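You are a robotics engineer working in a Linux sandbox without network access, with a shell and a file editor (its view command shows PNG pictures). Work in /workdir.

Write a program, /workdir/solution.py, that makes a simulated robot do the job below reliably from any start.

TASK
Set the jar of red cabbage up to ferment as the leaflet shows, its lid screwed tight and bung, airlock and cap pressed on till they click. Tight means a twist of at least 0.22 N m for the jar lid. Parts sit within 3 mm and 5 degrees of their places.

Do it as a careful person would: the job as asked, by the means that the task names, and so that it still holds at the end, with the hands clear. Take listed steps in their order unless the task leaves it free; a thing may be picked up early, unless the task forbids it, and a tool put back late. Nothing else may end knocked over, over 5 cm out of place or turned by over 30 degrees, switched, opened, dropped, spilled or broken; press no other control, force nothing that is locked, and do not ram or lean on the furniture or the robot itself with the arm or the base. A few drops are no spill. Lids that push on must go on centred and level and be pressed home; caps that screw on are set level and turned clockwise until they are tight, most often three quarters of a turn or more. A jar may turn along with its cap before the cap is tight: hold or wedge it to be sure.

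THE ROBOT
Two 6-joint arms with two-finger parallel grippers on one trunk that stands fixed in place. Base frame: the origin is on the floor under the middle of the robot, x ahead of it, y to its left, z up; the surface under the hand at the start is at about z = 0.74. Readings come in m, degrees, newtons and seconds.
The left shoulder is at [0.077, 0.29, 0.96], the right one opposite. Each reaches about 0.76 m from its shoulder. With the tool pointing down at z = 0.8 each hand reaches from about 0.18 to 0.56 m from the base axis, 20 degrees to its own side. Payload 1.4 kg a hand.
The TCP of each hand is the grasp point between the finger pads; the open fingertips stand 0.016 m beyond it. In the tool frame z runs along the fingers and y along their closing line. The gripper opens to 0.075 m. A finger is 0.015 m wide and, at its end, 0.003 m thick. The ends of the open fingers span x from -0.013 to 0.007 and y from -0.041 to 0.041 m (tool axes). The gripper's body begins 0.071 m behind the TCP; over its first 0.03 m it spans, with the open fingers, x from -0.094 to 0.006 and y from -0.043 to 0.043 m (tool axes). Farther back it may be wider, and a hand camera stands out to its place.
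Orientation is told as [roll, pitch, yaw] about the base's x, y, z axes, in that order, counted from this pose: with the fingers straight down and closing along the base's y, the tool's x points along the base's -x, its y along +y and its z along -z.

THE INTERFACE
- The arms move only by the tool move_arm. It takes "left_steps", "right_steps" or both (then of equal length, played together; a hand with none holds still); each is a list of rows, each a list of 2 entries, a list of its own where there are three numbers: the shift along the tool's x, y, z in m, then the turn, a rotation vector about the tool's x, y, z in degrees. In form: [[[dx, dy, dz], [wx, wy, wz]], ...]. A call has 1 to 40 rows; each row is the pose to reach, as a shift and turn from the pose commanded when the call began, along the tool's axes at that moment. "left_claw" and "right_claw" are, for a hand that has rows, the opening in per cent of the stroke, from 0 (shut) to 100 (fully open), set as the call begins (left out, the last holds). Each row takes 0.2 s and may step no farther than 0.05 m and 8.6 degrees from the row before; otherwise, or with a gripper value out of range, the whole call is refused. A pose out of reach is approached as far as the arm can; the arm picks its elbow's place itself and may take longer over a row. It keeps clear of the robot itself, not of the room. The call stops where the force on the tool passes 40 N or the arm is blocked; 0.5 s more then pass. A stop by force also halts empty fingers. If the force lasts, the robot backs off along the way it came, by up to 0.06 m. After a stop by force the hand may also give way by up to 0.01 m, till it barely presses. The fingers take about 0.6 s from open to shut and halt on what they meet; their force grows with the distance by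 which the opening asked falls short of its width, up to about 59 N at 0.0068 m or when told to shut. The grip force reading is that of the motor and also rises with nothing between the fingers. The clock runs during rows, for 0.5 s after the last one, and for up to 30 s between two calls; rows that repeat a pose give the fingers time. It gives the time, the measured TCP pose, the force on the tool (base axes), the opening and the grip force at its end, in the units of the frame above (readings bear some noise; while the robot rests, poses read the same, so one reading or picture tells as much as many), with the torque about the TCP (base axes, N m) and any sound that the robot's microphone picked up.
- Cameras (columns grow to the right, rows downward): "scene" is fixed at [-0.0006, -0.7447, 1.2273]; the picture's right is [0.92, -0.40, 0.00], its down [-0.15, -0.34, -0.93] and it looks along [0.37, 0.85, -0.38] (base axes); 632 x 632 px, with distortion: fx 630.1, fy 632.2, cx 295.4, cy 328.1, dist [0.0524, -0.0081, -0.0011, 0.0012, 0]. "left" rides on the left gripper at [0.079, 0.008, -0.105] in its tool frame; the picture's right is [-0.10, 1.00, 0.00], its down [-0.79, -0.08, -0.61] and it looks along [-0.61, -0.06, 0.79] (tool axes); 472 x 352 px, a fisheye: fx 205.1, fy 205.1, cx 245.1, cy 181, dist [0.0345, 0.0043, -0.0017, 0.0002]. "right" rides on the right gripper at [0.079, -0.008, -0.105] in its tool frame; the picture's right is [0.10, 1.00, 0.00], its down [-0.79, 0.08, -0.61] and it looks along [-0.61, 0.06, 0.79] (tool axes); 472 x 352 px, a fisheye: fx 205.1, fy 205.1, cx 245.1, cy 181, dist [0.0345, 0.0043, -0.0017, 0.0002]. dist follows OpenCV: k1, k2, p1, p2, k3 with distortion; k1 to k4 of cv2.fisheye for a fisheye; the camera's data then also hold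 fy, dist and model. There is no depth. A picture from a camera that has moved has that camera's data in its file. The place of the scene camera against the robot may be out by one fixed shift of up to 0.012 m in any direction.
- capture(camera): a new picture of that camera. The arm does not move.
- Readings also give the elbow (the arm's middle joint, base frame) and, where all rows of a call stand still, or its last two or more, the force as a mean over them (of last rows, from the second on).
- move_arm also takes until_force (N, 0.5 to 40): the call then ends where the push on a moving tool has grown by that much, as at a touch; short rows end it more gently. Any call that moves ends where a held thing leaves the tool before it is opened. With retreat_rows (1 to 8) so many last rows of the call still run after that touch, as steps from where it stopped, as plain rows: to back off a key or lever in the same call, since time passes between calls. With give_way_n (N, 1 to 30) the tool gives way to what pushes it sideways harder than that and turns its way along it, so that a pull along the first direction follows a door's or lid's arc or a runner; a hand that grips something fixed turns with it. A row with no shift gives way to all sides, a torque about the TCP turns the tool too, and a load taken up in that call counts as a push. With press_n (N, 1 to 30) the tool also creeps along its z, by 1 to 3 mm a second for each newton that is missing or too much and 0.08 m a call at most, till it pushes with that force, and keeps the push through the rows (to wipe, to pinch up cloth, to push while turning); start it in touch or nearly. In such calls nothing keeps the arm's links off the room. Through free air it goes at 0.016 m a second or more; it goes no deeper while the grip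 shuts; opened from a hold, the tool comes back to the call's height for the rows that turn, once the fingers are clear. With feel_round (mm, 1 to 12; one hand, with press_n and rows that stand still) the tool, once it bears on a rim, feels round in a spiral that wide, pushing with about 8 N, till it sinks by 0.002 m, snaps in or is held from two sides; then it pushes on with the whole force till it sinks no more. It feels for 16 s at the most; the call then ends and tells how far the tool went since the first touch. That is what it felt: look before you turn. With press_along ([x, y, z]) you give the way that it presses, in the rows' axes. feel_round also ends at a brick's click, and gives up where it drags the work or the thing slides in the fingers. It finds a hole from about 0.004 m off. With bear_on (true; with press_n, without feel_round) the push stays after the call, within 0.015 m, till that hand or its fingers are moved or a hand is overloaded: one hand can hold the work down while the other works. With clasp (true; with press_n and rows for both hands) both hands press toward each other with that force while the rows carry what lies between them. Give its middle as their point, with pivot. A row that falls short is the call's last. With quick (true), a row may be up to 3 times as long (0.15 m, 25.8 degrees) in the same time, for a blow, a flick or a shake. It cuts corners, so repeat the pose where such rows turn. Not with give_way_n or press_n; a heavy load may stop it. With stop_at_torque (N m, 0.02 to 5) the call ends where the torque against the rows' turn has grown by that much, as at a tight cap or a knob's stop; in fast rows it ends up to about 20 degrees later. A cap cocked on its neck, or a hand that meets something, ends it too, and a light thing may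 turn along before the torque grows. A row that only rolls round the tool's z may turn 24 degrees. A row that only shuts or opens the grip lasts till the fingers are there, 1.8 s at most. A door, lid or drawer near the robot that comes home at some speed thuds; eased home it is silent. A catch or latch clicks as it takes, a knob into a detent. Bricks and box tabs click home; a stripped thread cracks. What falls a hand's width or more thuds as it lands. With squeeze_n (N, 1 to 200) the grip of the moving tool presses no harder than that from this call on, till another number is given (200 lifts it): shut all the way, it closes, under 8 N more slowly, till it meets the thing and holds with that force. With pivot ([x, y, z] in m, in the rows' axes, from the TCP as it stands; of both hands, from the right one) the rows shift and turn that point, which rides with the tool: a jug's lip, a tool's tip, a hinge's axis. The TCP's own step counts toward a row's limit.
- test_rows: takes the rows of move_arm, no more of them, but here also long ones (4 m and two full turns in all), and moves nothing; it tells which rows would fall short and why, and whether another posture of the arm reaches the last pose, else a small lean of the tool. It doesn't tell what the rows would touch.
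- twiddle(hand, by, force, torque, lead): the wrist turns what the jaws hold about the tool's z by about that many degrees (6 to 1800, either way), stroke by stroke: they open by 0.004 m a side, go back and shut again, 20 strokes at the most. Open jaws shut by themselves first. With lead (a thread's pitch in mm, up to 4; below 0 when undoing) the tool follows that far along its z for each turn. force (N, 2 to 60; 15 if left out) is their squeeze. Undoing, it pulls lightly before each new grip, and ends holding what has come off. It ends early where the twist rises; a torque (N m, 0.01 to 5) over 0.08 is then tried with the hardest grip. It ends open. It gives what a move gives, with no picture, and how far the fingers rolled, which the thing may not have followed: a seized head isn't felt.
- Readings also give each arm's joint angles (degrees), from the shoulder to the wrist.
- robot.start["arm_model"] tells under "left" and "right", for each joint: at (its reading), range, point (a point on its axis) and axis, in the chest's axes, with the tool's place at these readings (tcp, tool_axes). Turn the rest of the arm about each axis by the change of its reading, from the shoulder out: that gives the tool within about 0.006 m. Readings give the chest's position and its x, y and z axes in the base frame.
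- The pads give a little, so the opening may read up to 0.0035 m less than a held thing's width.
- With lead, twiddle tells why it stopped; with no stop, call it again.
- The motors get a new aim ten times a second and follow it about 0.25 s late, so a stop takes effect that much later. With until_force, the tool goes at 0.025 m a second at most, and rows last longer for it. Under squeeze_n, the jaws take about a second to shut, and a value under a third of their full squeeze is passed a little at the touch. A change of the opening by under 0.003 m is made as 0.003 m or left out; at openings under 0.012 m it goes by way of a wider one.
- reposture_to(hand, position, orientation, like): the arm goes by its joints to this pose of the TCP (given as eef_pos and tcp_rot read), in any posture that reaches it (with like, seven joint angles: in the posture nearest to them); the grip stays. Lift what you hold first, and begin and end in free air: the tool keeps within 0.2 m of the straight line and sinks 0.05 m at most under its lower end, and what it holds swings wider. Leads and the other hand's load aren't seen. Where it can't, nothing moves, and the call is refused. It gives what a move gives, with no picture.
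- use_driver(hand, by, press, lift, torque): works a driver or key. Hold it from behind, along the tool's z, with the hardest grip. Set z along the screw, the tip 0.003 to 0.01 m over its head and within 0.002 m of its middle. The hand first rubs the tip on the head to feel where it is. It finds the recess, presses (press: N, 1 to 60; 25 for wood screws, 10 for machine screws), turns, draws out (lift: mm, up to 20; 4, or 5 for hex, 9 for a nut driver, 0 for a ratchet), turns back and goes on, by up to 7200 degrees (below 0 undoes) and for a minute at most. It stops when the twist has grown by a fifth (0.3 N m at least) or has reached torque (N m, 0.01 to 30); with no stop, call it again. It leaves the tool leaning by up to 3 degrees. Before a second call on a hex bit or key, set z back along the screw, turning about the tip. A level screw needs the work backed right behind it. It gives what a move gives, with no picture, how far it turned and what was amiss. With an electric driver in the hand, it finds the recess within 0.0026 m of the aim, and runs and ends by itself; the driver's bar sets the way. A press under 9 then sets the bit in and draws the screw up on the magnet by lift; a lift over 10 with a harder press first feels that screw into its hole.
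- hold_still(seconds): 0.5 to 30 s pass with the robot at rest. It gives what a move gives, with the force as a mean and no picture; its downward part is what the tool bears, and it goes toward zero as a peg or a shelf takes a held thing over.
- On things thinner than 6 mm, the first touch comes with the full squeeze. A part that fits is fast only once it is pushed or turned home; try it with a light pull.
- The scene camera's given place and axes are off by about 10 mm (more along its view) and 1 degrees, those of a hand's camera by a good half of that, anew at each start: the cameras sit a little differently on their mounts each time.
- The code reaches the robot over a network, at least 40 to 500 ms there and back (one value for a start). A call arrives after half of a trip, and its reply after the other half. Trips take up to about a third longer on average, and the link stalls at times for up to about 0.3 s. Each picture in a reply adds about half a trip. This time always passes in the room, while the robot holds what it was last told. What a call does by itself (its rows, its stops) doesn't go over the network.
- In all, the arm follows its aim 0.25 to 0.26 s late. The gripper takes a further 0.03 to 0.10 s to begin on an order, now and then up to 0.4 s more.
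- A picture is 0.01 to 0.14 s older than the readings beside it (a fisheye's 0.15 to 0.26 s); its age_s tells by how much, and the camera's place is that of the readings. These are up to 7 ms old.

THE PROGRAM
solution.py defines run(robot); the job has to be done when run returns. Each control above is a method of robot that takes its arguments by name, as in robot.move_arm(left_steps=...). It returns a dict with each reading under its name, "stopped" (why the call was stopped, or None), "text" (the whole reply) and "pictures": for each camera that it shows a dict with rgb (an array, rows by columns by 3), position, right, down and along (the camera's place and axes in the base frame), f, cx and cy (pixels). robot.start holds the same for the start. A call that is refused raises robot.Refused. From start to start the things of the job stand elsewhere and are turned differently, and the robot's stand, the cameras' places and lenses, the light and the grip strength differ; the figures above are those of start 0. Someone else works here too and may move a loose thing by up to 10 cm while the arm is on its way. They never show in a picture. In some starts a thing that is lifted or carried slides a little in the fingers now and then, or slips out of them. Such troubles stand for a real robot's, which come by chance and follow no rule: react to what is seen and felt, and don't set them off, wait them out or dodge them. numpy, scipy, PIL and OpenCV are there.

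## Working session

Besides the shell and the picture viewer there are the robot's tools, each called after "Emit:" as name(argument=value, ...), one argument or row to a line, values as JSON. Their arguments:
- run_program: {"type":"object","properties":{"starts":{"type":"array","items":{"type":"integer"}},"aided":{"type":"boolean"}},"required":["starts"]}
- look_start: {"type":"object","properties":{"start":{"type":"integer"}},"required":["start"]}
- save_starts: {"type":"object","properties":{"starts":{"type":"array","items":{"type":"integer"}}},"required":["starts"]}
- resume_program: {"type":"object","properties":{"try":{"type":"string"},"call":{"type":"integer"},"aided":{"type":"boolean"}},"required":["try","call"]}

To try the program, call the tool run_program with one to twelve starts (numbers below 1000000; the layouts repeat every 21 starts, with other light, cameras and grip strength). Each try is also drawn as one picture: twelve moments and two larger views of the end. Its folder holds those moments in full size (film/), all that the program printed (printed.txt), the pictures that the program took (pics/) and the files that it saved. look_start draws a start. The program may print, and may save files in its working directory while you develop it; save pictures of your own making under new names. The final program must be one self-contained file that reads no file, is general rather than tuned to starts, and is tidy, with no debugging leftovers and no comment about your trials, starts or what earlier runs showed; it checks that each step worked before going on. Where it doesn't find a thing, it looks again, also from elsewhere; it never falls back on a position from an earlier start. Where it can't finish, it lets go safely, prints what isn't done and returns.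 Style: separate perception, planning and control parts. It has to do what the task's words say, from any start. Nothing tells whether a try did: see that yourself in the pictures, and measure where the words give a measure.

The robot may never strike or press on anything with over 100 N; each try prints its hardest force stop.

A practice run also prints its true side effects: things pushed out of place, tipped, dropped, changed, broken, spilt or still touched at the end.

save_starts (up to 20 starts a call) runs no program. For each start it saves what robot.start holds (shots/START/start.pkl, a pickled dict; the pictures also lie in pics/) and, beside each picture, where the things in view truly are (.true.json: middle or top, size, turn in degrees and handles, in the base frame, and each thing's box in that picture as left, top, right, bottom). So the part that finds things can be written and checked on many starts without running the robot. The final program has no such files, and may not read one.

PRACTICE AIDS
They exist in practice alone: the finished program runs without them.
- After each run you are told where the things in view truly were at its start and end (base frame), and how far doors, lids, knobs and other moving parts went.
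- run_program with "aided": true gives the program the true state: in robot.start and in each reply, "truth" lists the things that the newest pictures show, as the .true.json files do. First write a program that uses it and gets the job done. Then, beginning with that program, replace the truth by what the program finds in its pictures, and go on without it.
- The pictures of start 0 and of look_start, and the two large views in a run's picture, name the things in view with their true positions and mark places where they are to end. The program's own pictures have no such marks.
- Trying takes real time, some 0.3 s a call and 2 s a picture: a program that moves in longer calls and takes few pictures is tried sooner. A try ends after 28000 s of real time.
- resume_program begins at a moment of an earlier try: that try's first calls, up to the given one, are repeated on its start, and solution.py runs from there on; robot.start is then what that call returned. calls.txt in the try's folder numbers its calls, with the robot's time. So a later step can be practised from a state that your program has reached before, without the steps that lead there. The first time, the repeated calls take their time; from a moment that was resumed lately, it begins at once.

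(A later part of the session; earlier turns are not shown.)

```bash
cd /workdir; ls; wc -l src/*; grep -n "BEAM" src/*; diff -r src /tmp/src_041 && echo same
```

```text
dev
pics
runs
shots
solution.py
src
start0
    18 src/00_head.py
   227 src/10_geometry.py
   353 src/20_vision.py
   323 src/25_world.py
   157 src/28_survey.py
   402 src/30_planning.py
   204 src/40_control.py
   591 src/50_task.py
  2275 total
src/30_planning.py:17:BEAM = (np.array([-0.10, -0.485, 0.83]), np.array([0.16, 0.485, 0.90]))
src/30_planning.py:126:        gaps = [centres[..., 2] - TABLE_Z, length(centres - np.clip(centres, *BEAM)), self.solid_gaps(centres)]
same
```

```bash
cd /workdir; cat src/00_head.py src/10_geometry.py
```

```text
"""Set a jar of red cabbage up to ferment, as its leaflet shows.

Order: pressing grid, two weights, lid (screwed tight), bung, airlock, float, cap.

The file has five parts: geometry, perception, planning, control and the task.
Lengths are in metres and angles in radians unless a name says otherwise.
"""
from collections import Counter, namedtuple
from contextlib import suppress
from functools import partial
from itertools import chain, product

import cv2
import numpy as np
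from scipy.sparse.csgraph import dijkstra
from scipy.spatial import ConvexHull
from scipy.spatial.transform import Rotation

# =============================================================================
# Geometry: poses, the arms and the things of the job
# =============================================================================

MM = 0.001
DEG = np.pi / 180
UP = np.array([0.0, 0.0, 1.0])
TABLE_Z = 0.74

SIDES = ("left", "right")
MIRROR = {"left": 1, "right": -1}
ARM_BASE = {"left": np.array([0.06, 0.3, 0.96]), "right": np.array([0.06, -0.3, 0.96])}
JOINT_LOW = np.array([-148, -88, 2, -88, -88, -118]) * DEG
JOINT_HIGH = np.array([148, 118, 175, 88, 88, 118]) * DEG
STRAIGHT_ELBOW = 26 * DEG
SHOULDER_OFFSET = 0.02
UPPER_ARM = 0.264
FOREARM = np.array([0.245, 0.0, 0.06])
WRIST_DROP = 0.074
WRIST_TO_TCP = np.array([-0.044, 0.0, -0.1664])
LINK_WEIGHTS = 9.8 * np.array([1.4, 1.0, 0.45, 1.1])
FINGERS_DOWN = np.diag([-1.0, 1.0, -1.0])
STROKE = 0.075
PARKED = {side: np.array([50 * MIRROR[side], -5, 90, 80, 0, 0]) * DEG for side in SIDES}

# Each round thing as it shows in a picture: a stack of cylinders (radius, bottom, top) over its origin.
SHAPES = {
    "jar": [(0.0565, 0.002, 0.011)],
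    "cabbage": [(0.052, 0.011, 0.100)],
    "grid": [(0.040, 0.004, 0.0045), (0.0055, 0.0045, 0.043), (0.003, 0.043, 0.046)],
    "weight": [(0.0265, 0.0005, 0.016)],
    "lid": [(0.0518, 0.0, 0.0142), (0.023, 0.0142, 0.033)],
    "bung": [(0.009, 0.0, 0.014), (0.014, 0.014, 0.030)],
    "airlock": [(0.004, 0.0, 0.025), (0.017, 0.025, 0.0805)],
    "float": [(0.011, 0.0, 0.036)],
    "sunk float": [(0.011, 0.0, 0.036)],
    "cap": [(0.0207, 0.0, 0.016)],
    "stand": [(0.037, 0.0, 0.024)],
}


def axis_rotation(axis, angle):
    """Rotation about a coordinate axis. Like most helpers here it also takes arrays of its values."""
    i, j = (axis + 1) % 3, (axis + 2) % 3
    R = np.zeros(np.shape(angle) + (3, 3))
    R[..., axis, axis] = 1
    R[..., i, i] = R[..., j, j] = np.cos(angle)
    R[..., j, i], R[..., i, j] = np.sin(angle), -np.sin(angle)
    return R


rot_x, rot_y, rot_z = (partial(axis_rotation, axis) for axis in range(3))


def rot(vector):
    return cv2.Rodrigues(np.asarray(vector, float))[0]


def rot_vector(R):
    return Rotation.from_matrix(R).as_rotvec()


def skew(v):
    return np.array([[0, -v[2], v[1]], [v[2], 0, -v[0]], [-v[1], v[0], 0]])


def length(v):
    return np.linalg.norm(v, axis=-1)


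def unit(v):
    return v / (length(v)[..., None] + 1e-12)


def heading_of(v):
    return np.arctan2(v[..., 1], v[..., 0])


def angle_between(a, b):
    return np.arccos(np.clip((unit(a) * unit(b)).sum(-1), -1, 1))


def swing(a, b):
    """The smallest rotation that takes direction a to direction b."""
    return rot(unit(np.cross(a, b)) * angle_between(a, b))


def pose(R=np.eye(3), p=(0, 0, 0)):
    T = np.zeros(np.broadcast_shapes(np.shape(R)[:-2], np.shape(p)[:-1]) + (4, 4))
    T[..., :3, :3], T[..., :3, 3], T[..., 3, 3] = R, p, 1
    return T


def inverse(T):
    return pose(T[:3, :3].T, -T[:3, :3].T @ T[:3, 3])


def carry(T, points):
    return np.asarray(points) @ T[:3, :3].T + T[:3, 3]


def nudged(T, twist):
    """T shifted by twist[:3] and turned about its own origin by twist[3:], in its parent's axes."""
    return pose(rot(twist[3:]) @ T[..., :3, :3], T[..., :3, 3] + twist[:3])


def shifted(T, shift):
    return pose(T[..., :3, :3], T[..., :3, 3] + shift)


def twist_between(A, B):
    return np.r_[B[:3, 3] - A[:3, 3], rot_vector(B[:3, :3] @ A[:3, :3].T)]


def hand_rotation(heading, tilt):
    """Fingers that close horizontally and point down, leaning by tilt towards the heading."""
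    return rot_z(heading) @ rot_y(-tilt) @ FINGERS_DOWN


def outward(side, T):
    """The level direction from an arm's base to a pose."""
    return unit((T[:3, 3] - ARM_BASE[side]) * [1, 1, 0])


def other_side(side):
    return SIDES[side == "left"]


def arm_chain(side, q):
    """Tool pose, and a point on and the direction of each joint's axis."""
    R0 = rot_z(q[..., 0])
    R1 = R0 @ rot_y(q[..., 1])
    R2 = R1 @ rot_y(q[..., 2] - np.pi / 2)
    R3 = R2 @ rot_y(q[..., 3] - np.pi / 2)
    R4 = R3 @ rot_x(q[..., 4])
    R5 = R4 @ rot_z(q[..., 5])
    base = ARM_BASE[side] + np.zeros_like(R0[..., 0])
    shoulder = base + SHOULDER_OFFSET * R0[..., 0]
    elbow = shoulder + UPPER_ARM * R1[..., 2]
    wrist = elbow + R2 @ FOREARM
    hand = wrist - WRIST_DROP * R3[..., 2]
    points = np.stack([base, shoulder, elbow, wrist, hand, hand], -2)
    axes = np.stack([R0[..., 2], R0[..., 1], R0[..., 1], R0[..., 1], R3[..., 0], R4[..., 2]], -2)
    return pose(R5 @ FINGERS_DOWN, hand + R5 @ WRIST_TO_TCP), points, axes


def jacobian(side, q):
    """How the tool is shifted and turned by each joint."""
    tool, points, axes = arm_chain(side, q)
    return np.c_[np.cross(axes, tool[:3, 3] - points), axes].T


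def load_torques(side, q, point, force):
    """Joint torques with which a point of the tool exerts a force."""
    return jacobian(side, q).T @ np.r_[force, np.cross(forward(side, q)[:3, :3] @ point, force)]


def forward(side, q):
    return arm_chain(side, q)[0]


def solve_joints(side, T):
    """Joint angles for a tool pose, whatever their limits; for one too far off, the elbow is straight."""
    R = T[..., :3, :3] @ FINGERS_DOWN
    hand = T[..., :3, 3] - R @ WRIST_TO_TCP - ARM_BASE[side]
    heading = heading_of(hand)
    M = rot_z(-heading) @ R
    pitch = np.arctan2(M[..., 0, 2], M[..., 2, 2])
    x = length(hand[..., :2]) - SHOULDER_OFFSET + WRIST_DROP * np.sin(pitch)
    z = hand[..., 2] + WRIST_DROP * np.cos(pitch)
    forearm = length(FOREARM)
    cosine = np.clip((x * x + z * z - UPPER_ARM ** 2 - forearm ** 2) / (2 * UPPER_ARM * forearm), -1, 1)
    bend = np.arccos(cosine)
    shoulder = np.arctan2(x, z) - np.arctan2(forearm * np.sin(bend), UPPER_ARM + forearm * cosine)
    elbow = bend + np.arctan2(FOREARM[2], FOREARM[0])
    return np.stack([heading, shoulder, elbow, pitch + np.pi - shoulder - elbow,
                     np.arcsin(np.clip(-M[..., 1, 2], -1, 1)), np.arctan2(M[..., 1, 0], M[..., 1, 1])], -1)


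def joint_room(q):
    """How far the joints are from their nearest limit; a nearly straight elbow counts as a limit."""
    return np.minimum(np.minimum(q - JOINT_LOW, JOINT_HIGH - q).min(-1), (q[..., 2] - STRAIGHT_ELBOW) / 2)


def gravity_torques(side, q):
    """Rough torque of the arm's own weight about each joint (N m)."""
    tool, points, axes = arm_chain(side, q)
    centres = np.concatenate([(points[..., 1:4, :] + points[..., 2:5, :]) / 2,
                              points[..., 4:5, :] + 0.055 * tool[..., None, :3, 2]], -2)
    torques = np.zeros(np.shape(q))
    for j in range(1, 5):
        arm = LINK_WEIGHTS[j - 1:] @ (centres[..., j - 1:, :] - points[..., j:j + 1, :])
        torques[..., j] = arm[..., 0] * axes[..., j, 1] - arm[..., 1] * axes[..., j, 0]
    return torques


def height_of(kind):
    return SHAPES[kind][-1][2]


def radius_of(kind):
    return max(radius for radius, _, _ in SHAPES[kind])


def middle_of(kind, T):
    return T[:3, 3] + T[:3, 2] * height_of(kind) / 2


def is_upright(T):
    return T[2, 2] > 0.8


def is_lying(T):
    return abs(T[2, 2]) < 0.8


def standing(xy, z=TABLE_Z):
    return pose(p=(xy[0], xy[1], z))


def lying(kind, xy, yaw, lean=0.0):
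    """A thing on its side on the table, its middle over xy, its top end towards yaw and raised by lean."""
    R = rot_z(yaw) @ rot_y(np.pi / 2 - lean)
    height = max(radius * np.cos(lean) - z * np.sin(lean) for radius, *ends in SHAPES[kind] for z in ends)
    return pose(R, np.r_[xy[:2] - R[:2, 2] * height_of(kind) / 2, TABLE_Z + height])
```

```bash
cd /workdir; cat src/30_planning.py
```

```text
# =============================================================================
# Planning: clearances, grasps and paths
# =============================================================================

# Spheres in the tool (x, y, z, radius) that cover a finger, with y counted from its pad, and the hand.
FINGER_SPHERES = MM * np.array([
    (4, 1.5, 13, 3), (-3, 1.5, 13, 3), (3, 2.5, 3, 4), (-12, 2, 3, 4), (2, 4, -10, 5), (-10, 3, -10, 5),
    (-22, 2, -10, 5), (0, 7, -24, 8), (-15, 5, -24, 8), (-32, 3, -24, 8), (-3, 11, -40, 13),
    (-22, 8, -40, 12), (-42, 7, -38, 12), (-60, 7, -42, 12), (-80, 3, -48, 11), (-4, 13, -54, 16),
    (-30, 12, -55, 16), (-55, 11, -57, 15), (-80, 9, -59, 15)])
HAND_SPHERES = MM * np.array(
    [(x, y, -76, 22) for x in (-10, -44, -78) for y in (-28, 0, 28)]
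    + [(-44, 0, z, 38) for z in (-105, -140, -175)]
    + [(88, -8, -117, 25), (88, 8, -117, 25), (55, 0, -125, 15), (20, 0, -125, 15)])
LINK_RADII = MM * np.array([50, 50, 55, 55, 50, 50, 50, 50, 45, 45])

BEAM = (np.array([-0.10, -0.485, 0.83]), np.array([0.16, 0.485, 0.90]))
NECK_RADIUS, JAR_HEIGHT = 0.043, 0.15
WIDE_BERTH, NARROW_BERTH = 0.02, 0.008

# The point of the tool that is put on a thing's axis, and the end of the shut fingers.
GRASP_POINT, FINGERTIP = np.array([0.001, 0.0, 0.008]), np.array([0.001, 0.0, 0.016])

# How a thing is gripped: height of the grasp, width there, squeeze (N).
Grip = namedtuple("Grip", "height width squeeze")
GRIPS = {
    "grid": Grip(0.036, 0.011, 25), "weight": Grip(0.0135, 0.054, 30),
    "lid": Grip(0.029, 0.046, 40), "bung": Grip(0.0275, 0.028, 25),
    "airlock": Grip(0.055, 0.034, 25), "float": Grip(0.035, 0.022, 15),
    "cap": Grip(0.0135, 0.042, 20),
}
RELEASE_PLAY, KNOB_OPENING = 0.003, 0.062

# How a thing is tugged. Some are pinched: at a height on the axis, where they have a width.
PINCHES = {"bung": (0.024, 0.028), "airlock": (0.009, 0.008), "float": (0.028, 0.022), "cap": (0.011, 0.042)}
# On others the shut fingers bear down, with a corner in the hole or their flat side on the stem:
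# how far their end then lies beyond the axis, and how far the hand is best rolled.
HOOKS = {"weight": (0.003, 55 * DEG), "lid": (0.003, 55 * DEG), "grid": (0.012, 90 * DEG)}
HOOK_GAP = 0.005

HEADINGS = np.arange(-180, 180, 10) * DEG
TILTS = np.arange(-140, 141, 5) * DEG
ROLLS = np.array([0, -10, 10, -18, 18, -24, 24, -28, 28, -32, 32]) * DEG
TILT_STRAINS = 0.25 * np.minimum(np.abs(TILTS), 1.2) ** 2
RELAY_STRAIN, RELAY_COST = 1.4, 0.6

Pick = namedtuple("Pick", "side hand relay")
Tug = namedtuple("Tug", "side hand opening twist")
Stroke = namedtuple("Stroke", "side tilt first last")


def open_width(kind, T):
    return GRIPS[kind].width + 2 * (0.005 if is_lying(T) else 0.008)


def hand_on(kind, heading, tilt):
    """Pose of the tool, in a thing's own axes, that grips it with this heading and tilt."""
    R = hand_rotation(heading, tilt)
    return pose(R, UP * GRIPS[kind].height - R @ GRASP_POINT)


def robot_spheres(world, side, q, opening, load=np.zeros((0, 4))):
    """Centres and radii of spheres that cover an arm, its hand and what that holds."""
    finger = FINGER_SPHERES + [0, opening / 2, 0, 0]
    spheres = np.vstack([finger, finger * [1, -1, 1, 1], HAND_SPHERES, load])
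    tool = world.tool(side, q)
    hand = spheres[:, :3] @ np.swapaxes(tool[..., :3, :3], -1, -2) + tool[..., None, :3, 3]
    _, points, axes = arm_chain(side, q + world.joint_errors(side, q))
    _, shoulder, elbow, wrist, palm, _ = np.moveaxis(points + world.errors[side][10:13], -2, 0)
    links = ([shoulder + share * (elbow - shoulder) for share in (0.5, 0.75, 1)]
             + [elbow + share * (wrist - elbow) for share in (0.25, 0.5, 0.75, 1)]
             + [(wrist + palm) / 2, palm, palm + 0.062 * axes[..., 4, :]])
    return np.concatenate([hand, np.stack(links, -2)], -2), np.r_[spheres[:, 3], LINK_RADII]


def load_spheres(kind, T):
    """Small spheres on the rims of a thing at pose T."""
    points = np.vstack([rim_points(radius, z, 10)[0] for radius, bottom, top in SHAPES[kind] for z in (bottom, top)])
    return np.c_[carry(T, points), np.full(len(points), 1 * MM)]


def ring_distance(points, inner, outer, bottom, top):
    radius = np.hypot(points[..., 0], points[..., 1])
    across = np.maximum(inner - radius, radius - outer)
    along = np.maximum(bottom - points[..., 2], points[..., 2] - top)
    return np.hypot(np.maximum(across, 0), np.maximum(along, 0)) + np.minimum(np.maximum(across, along), 0)


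def solid_rings(kind):
    if kind == "jar":
        return [(NECK_RADIUS, radius_of("jar"), 0.0, JAR_HEIGHT), (-1, NECK_RADIUS, 0.0, height_of("cabbage"))]
    if kind == "stand":
        return [(-1, 0.042, 0.0, height_of("stand"))]
    return [(-1, radius, bottom, top) for radius, bottom, top in SHAPES[kind]]


class Room:
    """What one arm has to keep clear of. moved gives things other poses; None takes them away."""

    def __init__(self, world, side, opening, q=None, moved=None, laden=True):
        self.world, self.side, self.opening, self.margin = world, side, opening, 0.0
        poses = {name: thing.pose for name, thing in world.things.items() if thing.holder is None}
        poses.update(moved or {})
        self.solids = [(inverse(T), solid_rings(world.things[name].kind))
                       for name, T in poses.items() if T is not None]
        self.load = np.vstack([np.zeros((0, 4))] + [load_spheres(thing.kind, thing.pose)
                              for thing in world.things.values() if laden and thing.holder == side])
        other = other_side(side)
        self.other_arm = robot_spheres(world, other, PARKED[other] if q is None else q[other], STROKE)

    def solid_gaps(self, points):
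        """The distance of each point from the nearest thing that stands on the table."""
        gaps = [np.full(points.shape[:-1], 1.0)]
        for back, rings in self.solids:
            local = carry(back, points)
            gaps += [ring_distance(local, *ring) for ring in rings]
        if self.world.leaflet is not None:
            x, y, z = np.moveaxis(carry(inverse(self.world.leaflet), points), -1, 0)
            gaps.append(np.max([(LEAFLET_LEAN * z - x) / np.hypot(1, LEAFLET_LEAN), x - 0.2,
                                np.abs(y) - LEAFLET_WIDTH / 2, z - LEAFLET_HEIGHT], 0) - 0.012)
        return np.min(gaps, 0)

    def clearance(self, q):
        """The least gap between the arm and the room for each row of joint readings."""
        centres, radii = robot_spheres(self.world, self.side, np.atleast_2d(q), self.opening, self.load)
        gaps = [centres[..., 2] - TABLE_Z, length(centres - np.clip(centres, *BEAM)), self.solid_gaps(centres)]
        gaps += [ring_distance(centres - base, -1, 0.06, -0.07, 0.03) for base in ARM_BASE.values()]
        gap = (np.min(gaps, 0) - radii).min(-1)
        others, other_radii = self.other_arm
        near = length(centres - others.mean(0)).min(-1) < 0.45
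        apart = length(centres[near][:, ::2, None] - others[::2]) - radii[::2, None] - other_radii[::2]
        gap[near] = np.minimum(gap[near], apart.min((1, 2), initial=1) - 0.03)
        return gap - self.margin

    def strain(self, T, lifts=(0.0,)):
        """How awkward each tool pose is, also when raised by each lift; infinite if it can't be had."""
        flat = T.reshape(-1, 4, 4)
        cost = np.zeros(len(flat))
        for lift in lifts:
            rows = np.flatnonzero(np.isfinite(cost))
            q = self.world.joints_for(self.side, shifted(flat[rows], lift * UP))
            slack, gap = joint_room(q), np.zeros(len(rows))
            if (slack > 0).any():
                gap[slack > 0] = self.clearance(q[slack > 0])
            slack, spare = np.maximum(slack, 0) / DEG, np.maximum(gap, 0) / MM
            each = (np.exp(-slack / 5) + 1.5 * np.exp(-slack / 1.5) + np.exp(-spare / 2)
                    + 0.15 * q[:, 4] ** 2 + 0.04 * q[:, 5] ** 2)
            cost[rows] = np.where(gap > 0, np.maximum(cost[rows], each), np.inf)
        return cost.reshape(T.shape[:-2])


def grasp_options(kind, T):
    """Tool poses that grip a thing at T, one row for each of the TILTS.

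    One that is upside down is taken close over the table. A lying one may also be taken from somewhat aside,
    with less depth to stay clear of the table.
    """
    if not is_lying(T):
        lower = 0 if is_upright(T) else GRIPS[kind].height - height_of(kind) + 0.0135
        return T @ shifted(hand_on(kind, HEADINGS, TILTS[:, None]), -lower * UP)
    rolls = np.r_[ROLLS, ROLLS]
    headings = heading_of(T[2, :2]) + rolls + np.repeat([0, np.pi], len(ROLLS))
    short = max(0.014 - radius_of(kind), 0) + 0.007 * np.abs(rolls)
    return T @ hand_on(kind, headings, TILTS[:, None]) @ pose(p=np.outer(-short, UP))


def pick_lift(kind, T):
    """How far over its grasp the hand stops to look at a thing."""
    return 0.035 + (height_of(kind) - GRIPS[kind].height if is_upright(T) else radius_of(kind))


def pick_strains(world, side, name, T):
    """For each of the TILTS, the easiest way to pick a thing from T or put it there, and its strain."""
    kind = world.things[name].kind
    options = grasp_options(kind, T)
    lift = pick_lift(kind, T)
    room = Room(world, side, open_width(kind, T), moved={name: T}, laden=False)
    strain = room.strain(options, (0, lift / 3, lift)) + 4 * options[..., 2, 1] ** 2
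    able = np.isfinite(strain)
    centres, radii = robot_spheres(world, side, world.joints_for(side, options[able]), room.opening)
    gaps = Room(world, side, room.opening, moved={name: None}).solid_gaps(centres) - radii
    strain[able] += np.exp(-gaps.min(-1) / (7 * MM))
    best = strain.argmin(1)
    return options[np.arange(len(best)), best], strain.min(1)


def place_strains(world, side, name, seat, lifts):
    """For each of the TILTS, the strain of bringing a thing to its seat with the best heading."""
    kind = world.things[name].kind
    room = Room(world, side, GRIPS[kind].width + 2 * RELEASE_PLAY, moved={name: None}, laden=False)
    return room.strain(grasp_options(kind, seat), lifts).min(1) + TILT_STRAINS


def plan_pick(world, name, seat, lifts, handicaps):
    """How to pick a thing up so that it can go to its seat, if need be by way of a place on the table.

    handicaps holds an added strain for each arm that has proved awkward for this.
    """
    here = world.things[name].pose
    picks = {side: pick_strains(world, side, name, here) for side in SIDES}
    places = {side: place_strains(world, side, name, seat, lifts) + handicaps[side] for side in SIDES}
    best, plan = np.inf, None
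    for side, (hands, strain) in picks.items():
        total = strain + places[side] + handicaps[side]
        if total.min() < best:
            best, plan = total.min(), Pick(side, hands[total.argmin()], None)
    if best < RELAY_STRAIN or not any(np.isfinite(strain).any() for _, strain in picks.values()):
        return plan
    for spot in relay_spots(world, name, here):
        there = {side: pick_strains(world, side, name, spot)[1] for side in SIDES}
        onward = min((there[side] + places[side]).min() for side in SIDES)
        for side, (hands, strain) in picks.items():
            first = strain + there[side] + TILT_STRAINS + handicaps[side]
            if 0.3 * first.min() + onward + RELAY_COST < best:
                best, plan = 0.3 * first.min() + onward + RELAY_COST, Pick(side, hands[first.argmin()], spot)
    return plan


def free_places(world, name):
    """Places where a thing can be put down for a while, the roomiest first.

    Only what lies between the things as they first stood is sure to be table top.
    """
    cells = np.dstack([MAP_X, MAP_Y])
    inside = -(cells @ world.table_borders[:, :2].T + world.table_borders[:, 2]).max(-1)
    room = np.minimum(inside + 0.015, elbow_room(world, name, cells))
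    room[(MAP_X < 0.24) | (MAP_X > 0.56) | (np.abs(MAP_Y) > 0.4)] = 0
    places = []
    while len(places) < 10 and room.max() > 0.015:
        places.append(cells[np.unravel_index(room.argmax(), room.shape)])
        room[length(cells - places[-1]) < 0.07] = 0
    return places


def relay_spots(world, name, T):
    """Poses at free places for a thing that now rests at T. One that is upside down is let fall onto its side."""
    steepest = (20 if name in SLENDER else 9) * DEG
    turns, lean = ((-0.7, 0, 0.7), 0.0) if is_lying(T) else ((-2, 2, np.pi), -steepest)
    for place in free_places(world, name):
        if is_upright(T):
            yield standing(place)
        else:
            for base, turn in product(ARM_BASE.values(), turns):
                yield lying(world.things[name].kind, place, heading_of(place - base[:2]) + turn, lean)


def tug_holds(world, side, name):
    """Tool poses that hook a thing or pinch it, not always squarely; their opening and strains."""
    kind, T = world.things[name].kind, world.things[name].pose
    away = outward(side, T)
    turns = (-45, -30, -18, -10, 0, 10, 18, 30, 45)
    turn, tilt, roll = (values.ravel() * DEG for values in np.meshgrid(turns, range(15, 76, 2), range(-110, 111, 10)))
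    R = hand_rotation(heading_of(away) + turn, tilt) @ rot_z(roll)
    if kind in PINCHES:
        height, width = PINCHES[kind]
        hands, opening = pose(R, carry(T, UP * height) - R @ GRASP_POINT), width + 0.032
        strain = 3 * (R[:, :, 1] @ T[:3, 2]) ** 2
    else:
        beyond, best_roll = HOOKS[kind]
        hands, opening = pose(R, T[:3, 3] + (height_of(kind) + HOOK_GAP) * UP + beyond * away - R @ FINGERTIP), 0.0
        strain = tilt ** 2 + (np.abs(roll) - best_roll) ** 2
    strain += Room(world, side, opening).strain(hands, (0, 0.015, 0.04))
    easiest = [index for index in strain.argsort()[:100] if np.isfinite(strain[index])]
    return hands[easiest], opening, strain[easiest]


def plan_tug(world, name):
    """How the fingertips can pull a thing over the table, and turn a lying one, so that it is easier to grip."""
    thing = world.things[name]
    body = load_spheres(thing.kind, thing.pose)[:, :3]
    best, plan = np.inf, None
    for side in SIDES:
        hands, opening, strain = tug_holds(world, side, name)
        room = Room(world, side, opening, moved={name: None})
        least_gap = min(room.solid_gaps(body).min() - 3 * MM, 0.008)
        directions = rot_z(np.arange(-75, 76, 25) * DEG) @ -outward(side, thing.pose) if len(hands) else ()
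        turns = (-0.7, 0, 0.7) if is_lying(thing.pose) else (0,)
        for direction, distance, turn in product(directions, (0.03, 0.06, 0.09), turns):
            twist = np.r_[distance * direction, turn * UP]
            paths = np.array([nudged(hands, share * twist) for share in (0.25, 0.5, 0.75, 1)])
            strains = strain + room.strain(paths).max(0)
            hand, moves = hands[strains.argmin()], paths[:, strains.argmin()] @ inverse(hands[strains.argmin()])
            if np.isfinite(strains.min()) and all(room.solid_gaps(carry(T, body)).min() > least_gap for T in moves):
                end = moves[-1] @ thing.pose
                grip = min(pick_strains(world, arm, name, end)[1].min() for arm in SIDES)
                cost = strains.min() + min(grip, 5) + 15 * min(length(end[:3, 3] - ARM_BASE[arm]) for arm in SIDES)
                if cost < best:
                    best, plan = cost, Tug(side, hand, opening, twist)
    return plan


def plan_place(room, in_hand, seat, lifts):
    """The easiest tool pose that puts a held thing on its seat, turned any way about its axis."""
    spins = np.arange(-180, 180, 2 if is_lying(seat) else 5) * DEG
    options = seat @ pose(rot_z(spins)) @ inverse(in_hand)
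    strain = room.strain(options, lifts) + 3 * np.abs(options[:, 2, 1])
    return options[strain.argmin()] if np.isfinite(strain.min()) else None


def plan_press(world, name):
    """The arm and the tool pose that grip a fitted part as steeply as can be, to press on it hard."""
    options = [(strain + 3 * tilt ** 2, side, hand) for side in SIDES
               for tilt, hand, strain in zip(TILTS, *pick_strains(world, side, name, world.things[name].pose))]
    cost, side, hand = min(options, key=lambda option: option[0])
    return Pick(side, hand, None) if np.isfinite(cost) else None


def plan_stroke(world, lid):
    """A long, easy clockwise stroke on the knob of the lid at this pose, from a first to a last heading."""
    best, plan = 0.0, None
    tilts = np.arange(0, 66, 5) * DEG
    for side in SIDES:
        headings = heading_of(outward(side, lid)) + np.arange(-90, 91, 5) * DEG
        room = Room(world, side, KNOB_OPENING, moved={"lid": lid})
        for tilt, row in zip(tilts, room.strain(lid @ hand_on("lid", headings, tilts[:, None]), (0, 0.016))):
            for count in range(4, 26):
                worst = np.lib.stride_tricks.sliding_window_view(row, count + 1).max(1)
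                merit = count / (1 + worst.min() + tilt ** 2) ** 2
                if merit > best:
                    best, plan = merit, Stroke(side, tilt, headings[worst.argmin() + count], headings[worst.argmin()])
    return plan


def plan_view(room, point, across, below):
    """A tool pose from which the hand's camera sees a point from close by, at right angles to across.

    The picture is also to show the jar's near side, down to so far below the point.
    """
    distance, heading, dip, bearing = np.meshgrid((0.17, 0.21, 0.26, 0.32, 0.4), HEADINGS,
                                                  np.array([5, 20, 35]) * DEG, np.array([10, 22, 34]) * DEG)
    sight = hand_rotation(heading, np.pi / 2 - dip)[..., 2]
    R = hand_rotation(heading, np.pi / 2 - dip - bearing)
    options = pose(R, point - distance[..., None] * sight - R @ room.world.mounts[room.side][:3, 3])
    lowest_dip = np.arctan2(distance * np.sin(dip) + below, distance * np.cos(dip) - radius_of("jar"))
    room.margin = 0.03
    cost = (room.strain(options) + 6 * distance + 2 * (dip - 20 * DEG) ** 2 + 2 * np.cos(heading - across) ** 2
            + (lowest_dip - dip - bearing > 6 * DEG))
    return options.reshape(-1, 4, 4)[cost.argmin()] if np.isfinite(cost.min()) else None


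def plan_close_view(world, point, heading):
    """The arm and the tool pose that show a point on the table from close by, looking about along a heading."""
    turn, dip, bearing = np.meshgrid(np.arange(-40, 41, 10) * DEG, np.array([25, 35, 45, 55]) * DEG,
                                     np.array([0, 10, 20]) * DEG)
    sight = hand_rotation(heading + turn, np.pi / 2 - dip)[..., 2]
    R = hand_rotation(heading + turn, np.pi / 2 - dip - bearing)
    best, plan = np.inf, None
    for side in (side for side in SIDES if world.held_by(side) is None):
        room = Room(world, side, STROKE)
        room.margin = 0.012
        options = pose(R, point - 0.17 * sight - R @ world.mounts[side][:3, 3])
        lines = point - sight[..., None, :] * np.arange(0.05, 0.17, 0.02)[:, None]
        hidden = room.solid_gaps(lines).min(-1) < 0.01
        cost = room.strain(options) + 4 * turn ** 2 + 2 * dip ** 2 + np.where(hidden, np.inf, 0)
        if cost.min() < best:
            best, plan = cost.min(), (side, options.reshape(-1, 4, 4)[cost.argmin()])
    return plan


def joint_line(start, goal, step):
    count = max(1, int(np.ceil(np.abs(goal - start).max() / step)))
    return start + np.outer(np.arange(1, count + 1) / count, goal - start)


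def plan_path(room, start, goal, berth):
    """Corners of a path in joint space, the goal included, that gives the room a berth; None if none is found."""
    ends = np.array([start, goal])
    end_gaps, end_tools = room.clearance(ends), room.world.tool(room.side, ends)

    def is_clear(a, b):
        q = joint_line(a, b, 1.5 * DEG)
        away = length(forward(room.side, q)[:, None, :3, 3] - forward(room.side, ends)[:, :3, 3])
        needed = np.minimum((end_gaps - 2 * MM + 0.15 * away).min(1), berth)
        return np.all(room.clearance(q) > needed)

    if is_clear(start, goal):
        return [goal]
    random = np.random.default_rng(0)
    raised = [room.world.joints_for(room.side, shifted(end_tools, UP * lift)) for lift in (0.03, 0.06, 0.12, 0.2)]
    for count, scatter in ((150, 0.15), (400, 0.4)):
        between = start + random.uniform(-0.1, 1.1, (count, 1)) * (goal - start)
        nodes = np.vstack(raised + [between + random.normal(0, scatter, (count, 6))])
        nodes = nodes[joint_room(nodes) > 0]
        nodes = np.vstack([ends, nodes[room.clearance(nodes) > berth]])
        costs = length((nodes[:, None] - nodes) * [1.5, 1.5, 1.2, 0.8, 0.6, 0.3]) + 0.1
        checked = set()
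        for _ in range(300):
            previous = dijkstra(costs, indices=1, return_predecessors=True)[1]
            if previous[0] < 0:
                break
            route = [0]
            while route[-1] != 1:
                route.append(previous[route[-1]])
            for a, b in set(zip(route, route[1:])) - checked:
                checked.add((a, b))
                if not is_clear(nodes[a], nodes[b]):
                    costs[a, b] = costs[b, a] = 0
            if all(costs[a, b] for a, b in zip(route, route[1:])):
                return list(nodes[route[1:]])
    return None
```

```bash
cd /workdir; cat src/40_control.py
```

```text
# =============================================================================
# Control: moving, gripping and looking
# =============================================================================


class Trouble(Exception):
    """Something did not go as planned; the step may be tried anew."""


class Unreachable(Trouble):
    """An arm can't get somewhere, and hasn't set out."""

    def __init__(self, side, message):
        super().__init__(message)
        self.side = side


def read_pose(reply, side):
    R = Rotation.from_euler("xyz", reply[side + "_tcp_rot"], degrees=True).as_matrix()
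    return pose(R @ FINGERS_DOWN, reply[side + "_eef_pos"])


def as_row(T):
    return [T[:3, 3].tolist(), (rot_vector(T[:3, :3]) / DEG).tolist()]


STILL = as_row(np.eye(4))

# How far each joint gives under a torque (rad per N m): in its motor, which is read, and beyond it.
MOTOR_GIVE = np.array([0.1, 0.1, 0.1, 4.0, 4.0, 5.0]) * DEG
LINK_GIVE = np.array([0.04, 0.05, 0.18, 0.4, 0.8, 0.5]) * DEG

# The arm counts as blocked once its command leads it by 0.1 m. A push that leans a little outward
# bends the wrist less, so that more force is to be had within that lead.
LONGEST_LEAD = 0.093
PRESS_LEAN = 0.12


class Rig:
    """The robot's arms and cameras. The tool poses that it takes and gives are true ones, as estimated."""

    def __init__(self, robot, world):
        self.robot, self.world = robot, world
        self.opening = dict.fromkeys(SIDES, STROKE)
        self.white, self.sounds = {}, ""
        self._note(robot.start)
        self.aim = dict(self.read)
        self.given_mounts = {side: inverse(self.read[side]) @ View(robot.start["pictures"][side]).given_pose
                             for side in SIDES}

    def _note(self, reply):
        self.reply = reply
        self.sounds += str(reply.get("heard") or "")
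        self.read = {side: read_pose(reply, side) for side in SIDES}
        self.q = {side: solve_joints(side, self.read[side]) for side in SIDES}

    def tool(self, side):
        return self.world.tool(side, self.q[side])

    def heading(self, side):
        """The level direction in which a hand points, at right angles to its closing line."""
        return heading_of(self.tool(side)[:3, 1]) - np.pi / 2

    def pose_of(self, name):
        return self.world.pose_of(name, self.q)

    def width(self, side):
        return self.reply[side + "_grip_width"]

    def force(self, side):
        return np.array(self.reply.get(side + "_mean force", self.reply[side + "_force"]))

    def room(self, side, **options):
        return Room(self.world, side, max(self.opening[side], self.width(side)), self.q, **options)

    def moment_of(self, pictures):
        views = {camera: View(picture) for camera, picture in pictures.items()}
        for camera, view in views.items():
            white = view.table_colour()
            if white is not None:
                self.white[camera] = white
            view.balance(self.white.get(camera, np.array([200.0, 190.0, 165.0])))
        return Moment(dict(self.q), views)

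    def capture(self, *cameras):
        return self.moment_of({camera: self.robot.capture(camera=camera)["pictures"][camera] for camera in cameras})

    def command(self, side, rows, opening=None, **options):
        """One call of move_arm."""
        if opening is not None:
            self.opening[side] = opening
            options[side + "_claw"] = float(np.clip(100 * opening / STROKE, 0, 100))
        try:
            self._note(self.robot.move_arm(**{side + "_steps": rows}, **options))
        except self.robot.Refused as refusal:
            raise Trouble(f"a move of the {side} arm was refused: {refusal}") from refusal
        if self.reply["stopped"]:
            self.aim[side] = self.read[side]
            raise Trouble(f"the {side} arm was stopped: {self.reply['stopped']}")

    def lead(self, side, path, rest=2, opening=None):
        """Command rows of joint readings and rest at the last one, even if a load holds the arm back."""
        tools = forward(side, np.array(list(path) + [path[-1]] * rest))
        for chunk in np.array_split(tools, -(-len(tools) // 40)):
            self.command(side, [as_row(T) for T in inverse(self.aim[side]) @ chunk], opening)
            self.aim[side], opening = chunk[-1], None

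    def way_to(self, side, goal):
        return list(joint_line(solve_joints(side, self.aim[side]), goal, 3 * DEG))

    def relax(self, side):
        """Stop pushing on anything."""
        self.lead(side, self.way_to(side, self.q[side]))

    def follow(self, side, path, **options):
        """Run through rows of joint readings in free air. Later moves make up for how the arm trails."""
        self.lead(side, path, **options)
        lag = twist_between(self.aim[side], self.read[side])
        self.aim[side] = nudged(self.aim[side], lag / 2 if length(lag[:3]) < 8 * MM else lag)
        if length(lag[:3]) > 0.03:
            raise Trouble(f"the {side} arm didn't get where it should")

    def line(self, side, goal, step=0.012, **options):
        """Move the tool straight to a pose."""
        start = self.tool(side)
        twist = twist_between(start, goal)
        count = int(max(length(twist[:3]) / step, length(twist[3:]) / (3 * DEG))) + 1
        poses = np.array([nudged(start, twist * (i + 1) / count) for i in range(count)])
        self.follow(side, self.world.joints_for(side, poses), **options)

    def settle(self, side, goal, tolerance=0.6 * MM, point=GRASP_POINT):
        """Move to a pose close by, and again while friction leaves a point of the tool off sideways."""
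        for _ in range(5):
            self.line(side, goal)
            if length((carry(self.tool(side), point) - carry(goal, point))[:2]) < tolerance:
                break

    def travel(self, side, goal, opening=None):
        """Go to joint readings by a way that is clear of the room."""
        room = self.room(side)
        room.opening = max(room.opening, opening or 0)
        corners = plan_path(room, self.q[side], goal, WIDE_BERTH) or plan_path(room, self.q[side], goal, NARROW_BERTH)
        if corners is None:
            raise Unreachable(side, f"no clear way for the {side} arm")
        path = [self.q[side]]
        for corner in corners:
            tools = forward(side, joint_line(path[-1], corner, 1 * DEG))
            steps = np.array([twist_between(a, b) for a, b in zip(tools, tools[1:])] + [np.zeros(6)])
            fastest = max(length(steps[:, :3]).max() / 0.035, length(steps[:, 3:]).max() / (7 * DEG), 1 / 6)
            path += list(joint_line(path[-1], corner, 1 * DEG / fastest)) + [corner]
        self.follow(side, path[1:], opening=opening)

    def go(self, side, T, opening=None):
        self.travel(side, self.world.joints_for(side, T), opening)

    def park(self, side):
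        if np.abs(self.q[side] - PARKED[side]).max() > 2 * DEG:
            self.travel(side, PARKED[side])

    def loaded_joints(self, side, T, point, force):
        """Joints to command so that a point of the tool at T exerts a force."""
        q = self.world.joints_for(side, T)
        return q + (MOTOR_GIVE + LINK_GIVE) * load_torques(side, q, point, force)

    def press(self, side, point, most, travel):
        """Push a point of the tool down, ever harder, till something snaps home.

        The soft joints are led ahead by what they will give. Ends unloaded; returns the force reached.
        """
        start, idle = self.tool(side), self.force(side)
        way = PRESS_LEAN * outward(side, start) - UP
        torques = load_torques(side, self.q[side], point, way)
        give = load_torques(side, self.q[side], point, -UP) @ ((MOTOR_GIVE + LINK_GIVE) * torques)
        sunk, force, felt, trim = 0.0, 0.0, np.zeros(3), np.zeros(3)
        while not self.snapped() and felt[2] < most and force < most + 8 and sunk < travel:
            force += min(2.5, (3 * MM if force < 2 else 6 * MM) / max(give, 1e-4))
            goal = self.loaded_joints(side, shifted(start, -sunk * UP), point, force * way + trim)
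            if length((forward(side, goal) - self.read[side])[:3, 3]) > LONGEST_LEAD:
                break
            try:
                self.lead(side, self.way_to(side, goal))
            except Trouble:
                break
            felt = self.force(side) - idle
            bent = LINK_GIVE * torques * np.clip(felt[2], 0, force)
            depth = (carry(start, point) - carry(self.world.tool(side, self.q[side] - bent), point))[2]
            force, sunk = max(force - (depth - sunk) / max(give, 5e-4), 0), depth
            aside = felt + felt[2] * way
            if felt[2] > 3 and length(aside) > 1:
                trim = np.clip(trim + 0.4 * (aside - unit(aside)), -6, 6)
        self.lead(side, self.way_to(side, self.world.joints_for(side, shifted(start, -sunk * UP))))
        return felt[2]

    def snapped(self):
        return "snap" in self.sounds or "click" in self.sounds

    def shut(self, side, squeeze):
        self.command(side, [STILL] * 3, 0.0, squeeze_n=squeeze)
        return self.width(side)

    def open(self, side, opening):
        self.command(side, [STILL] * 2, opening)
```

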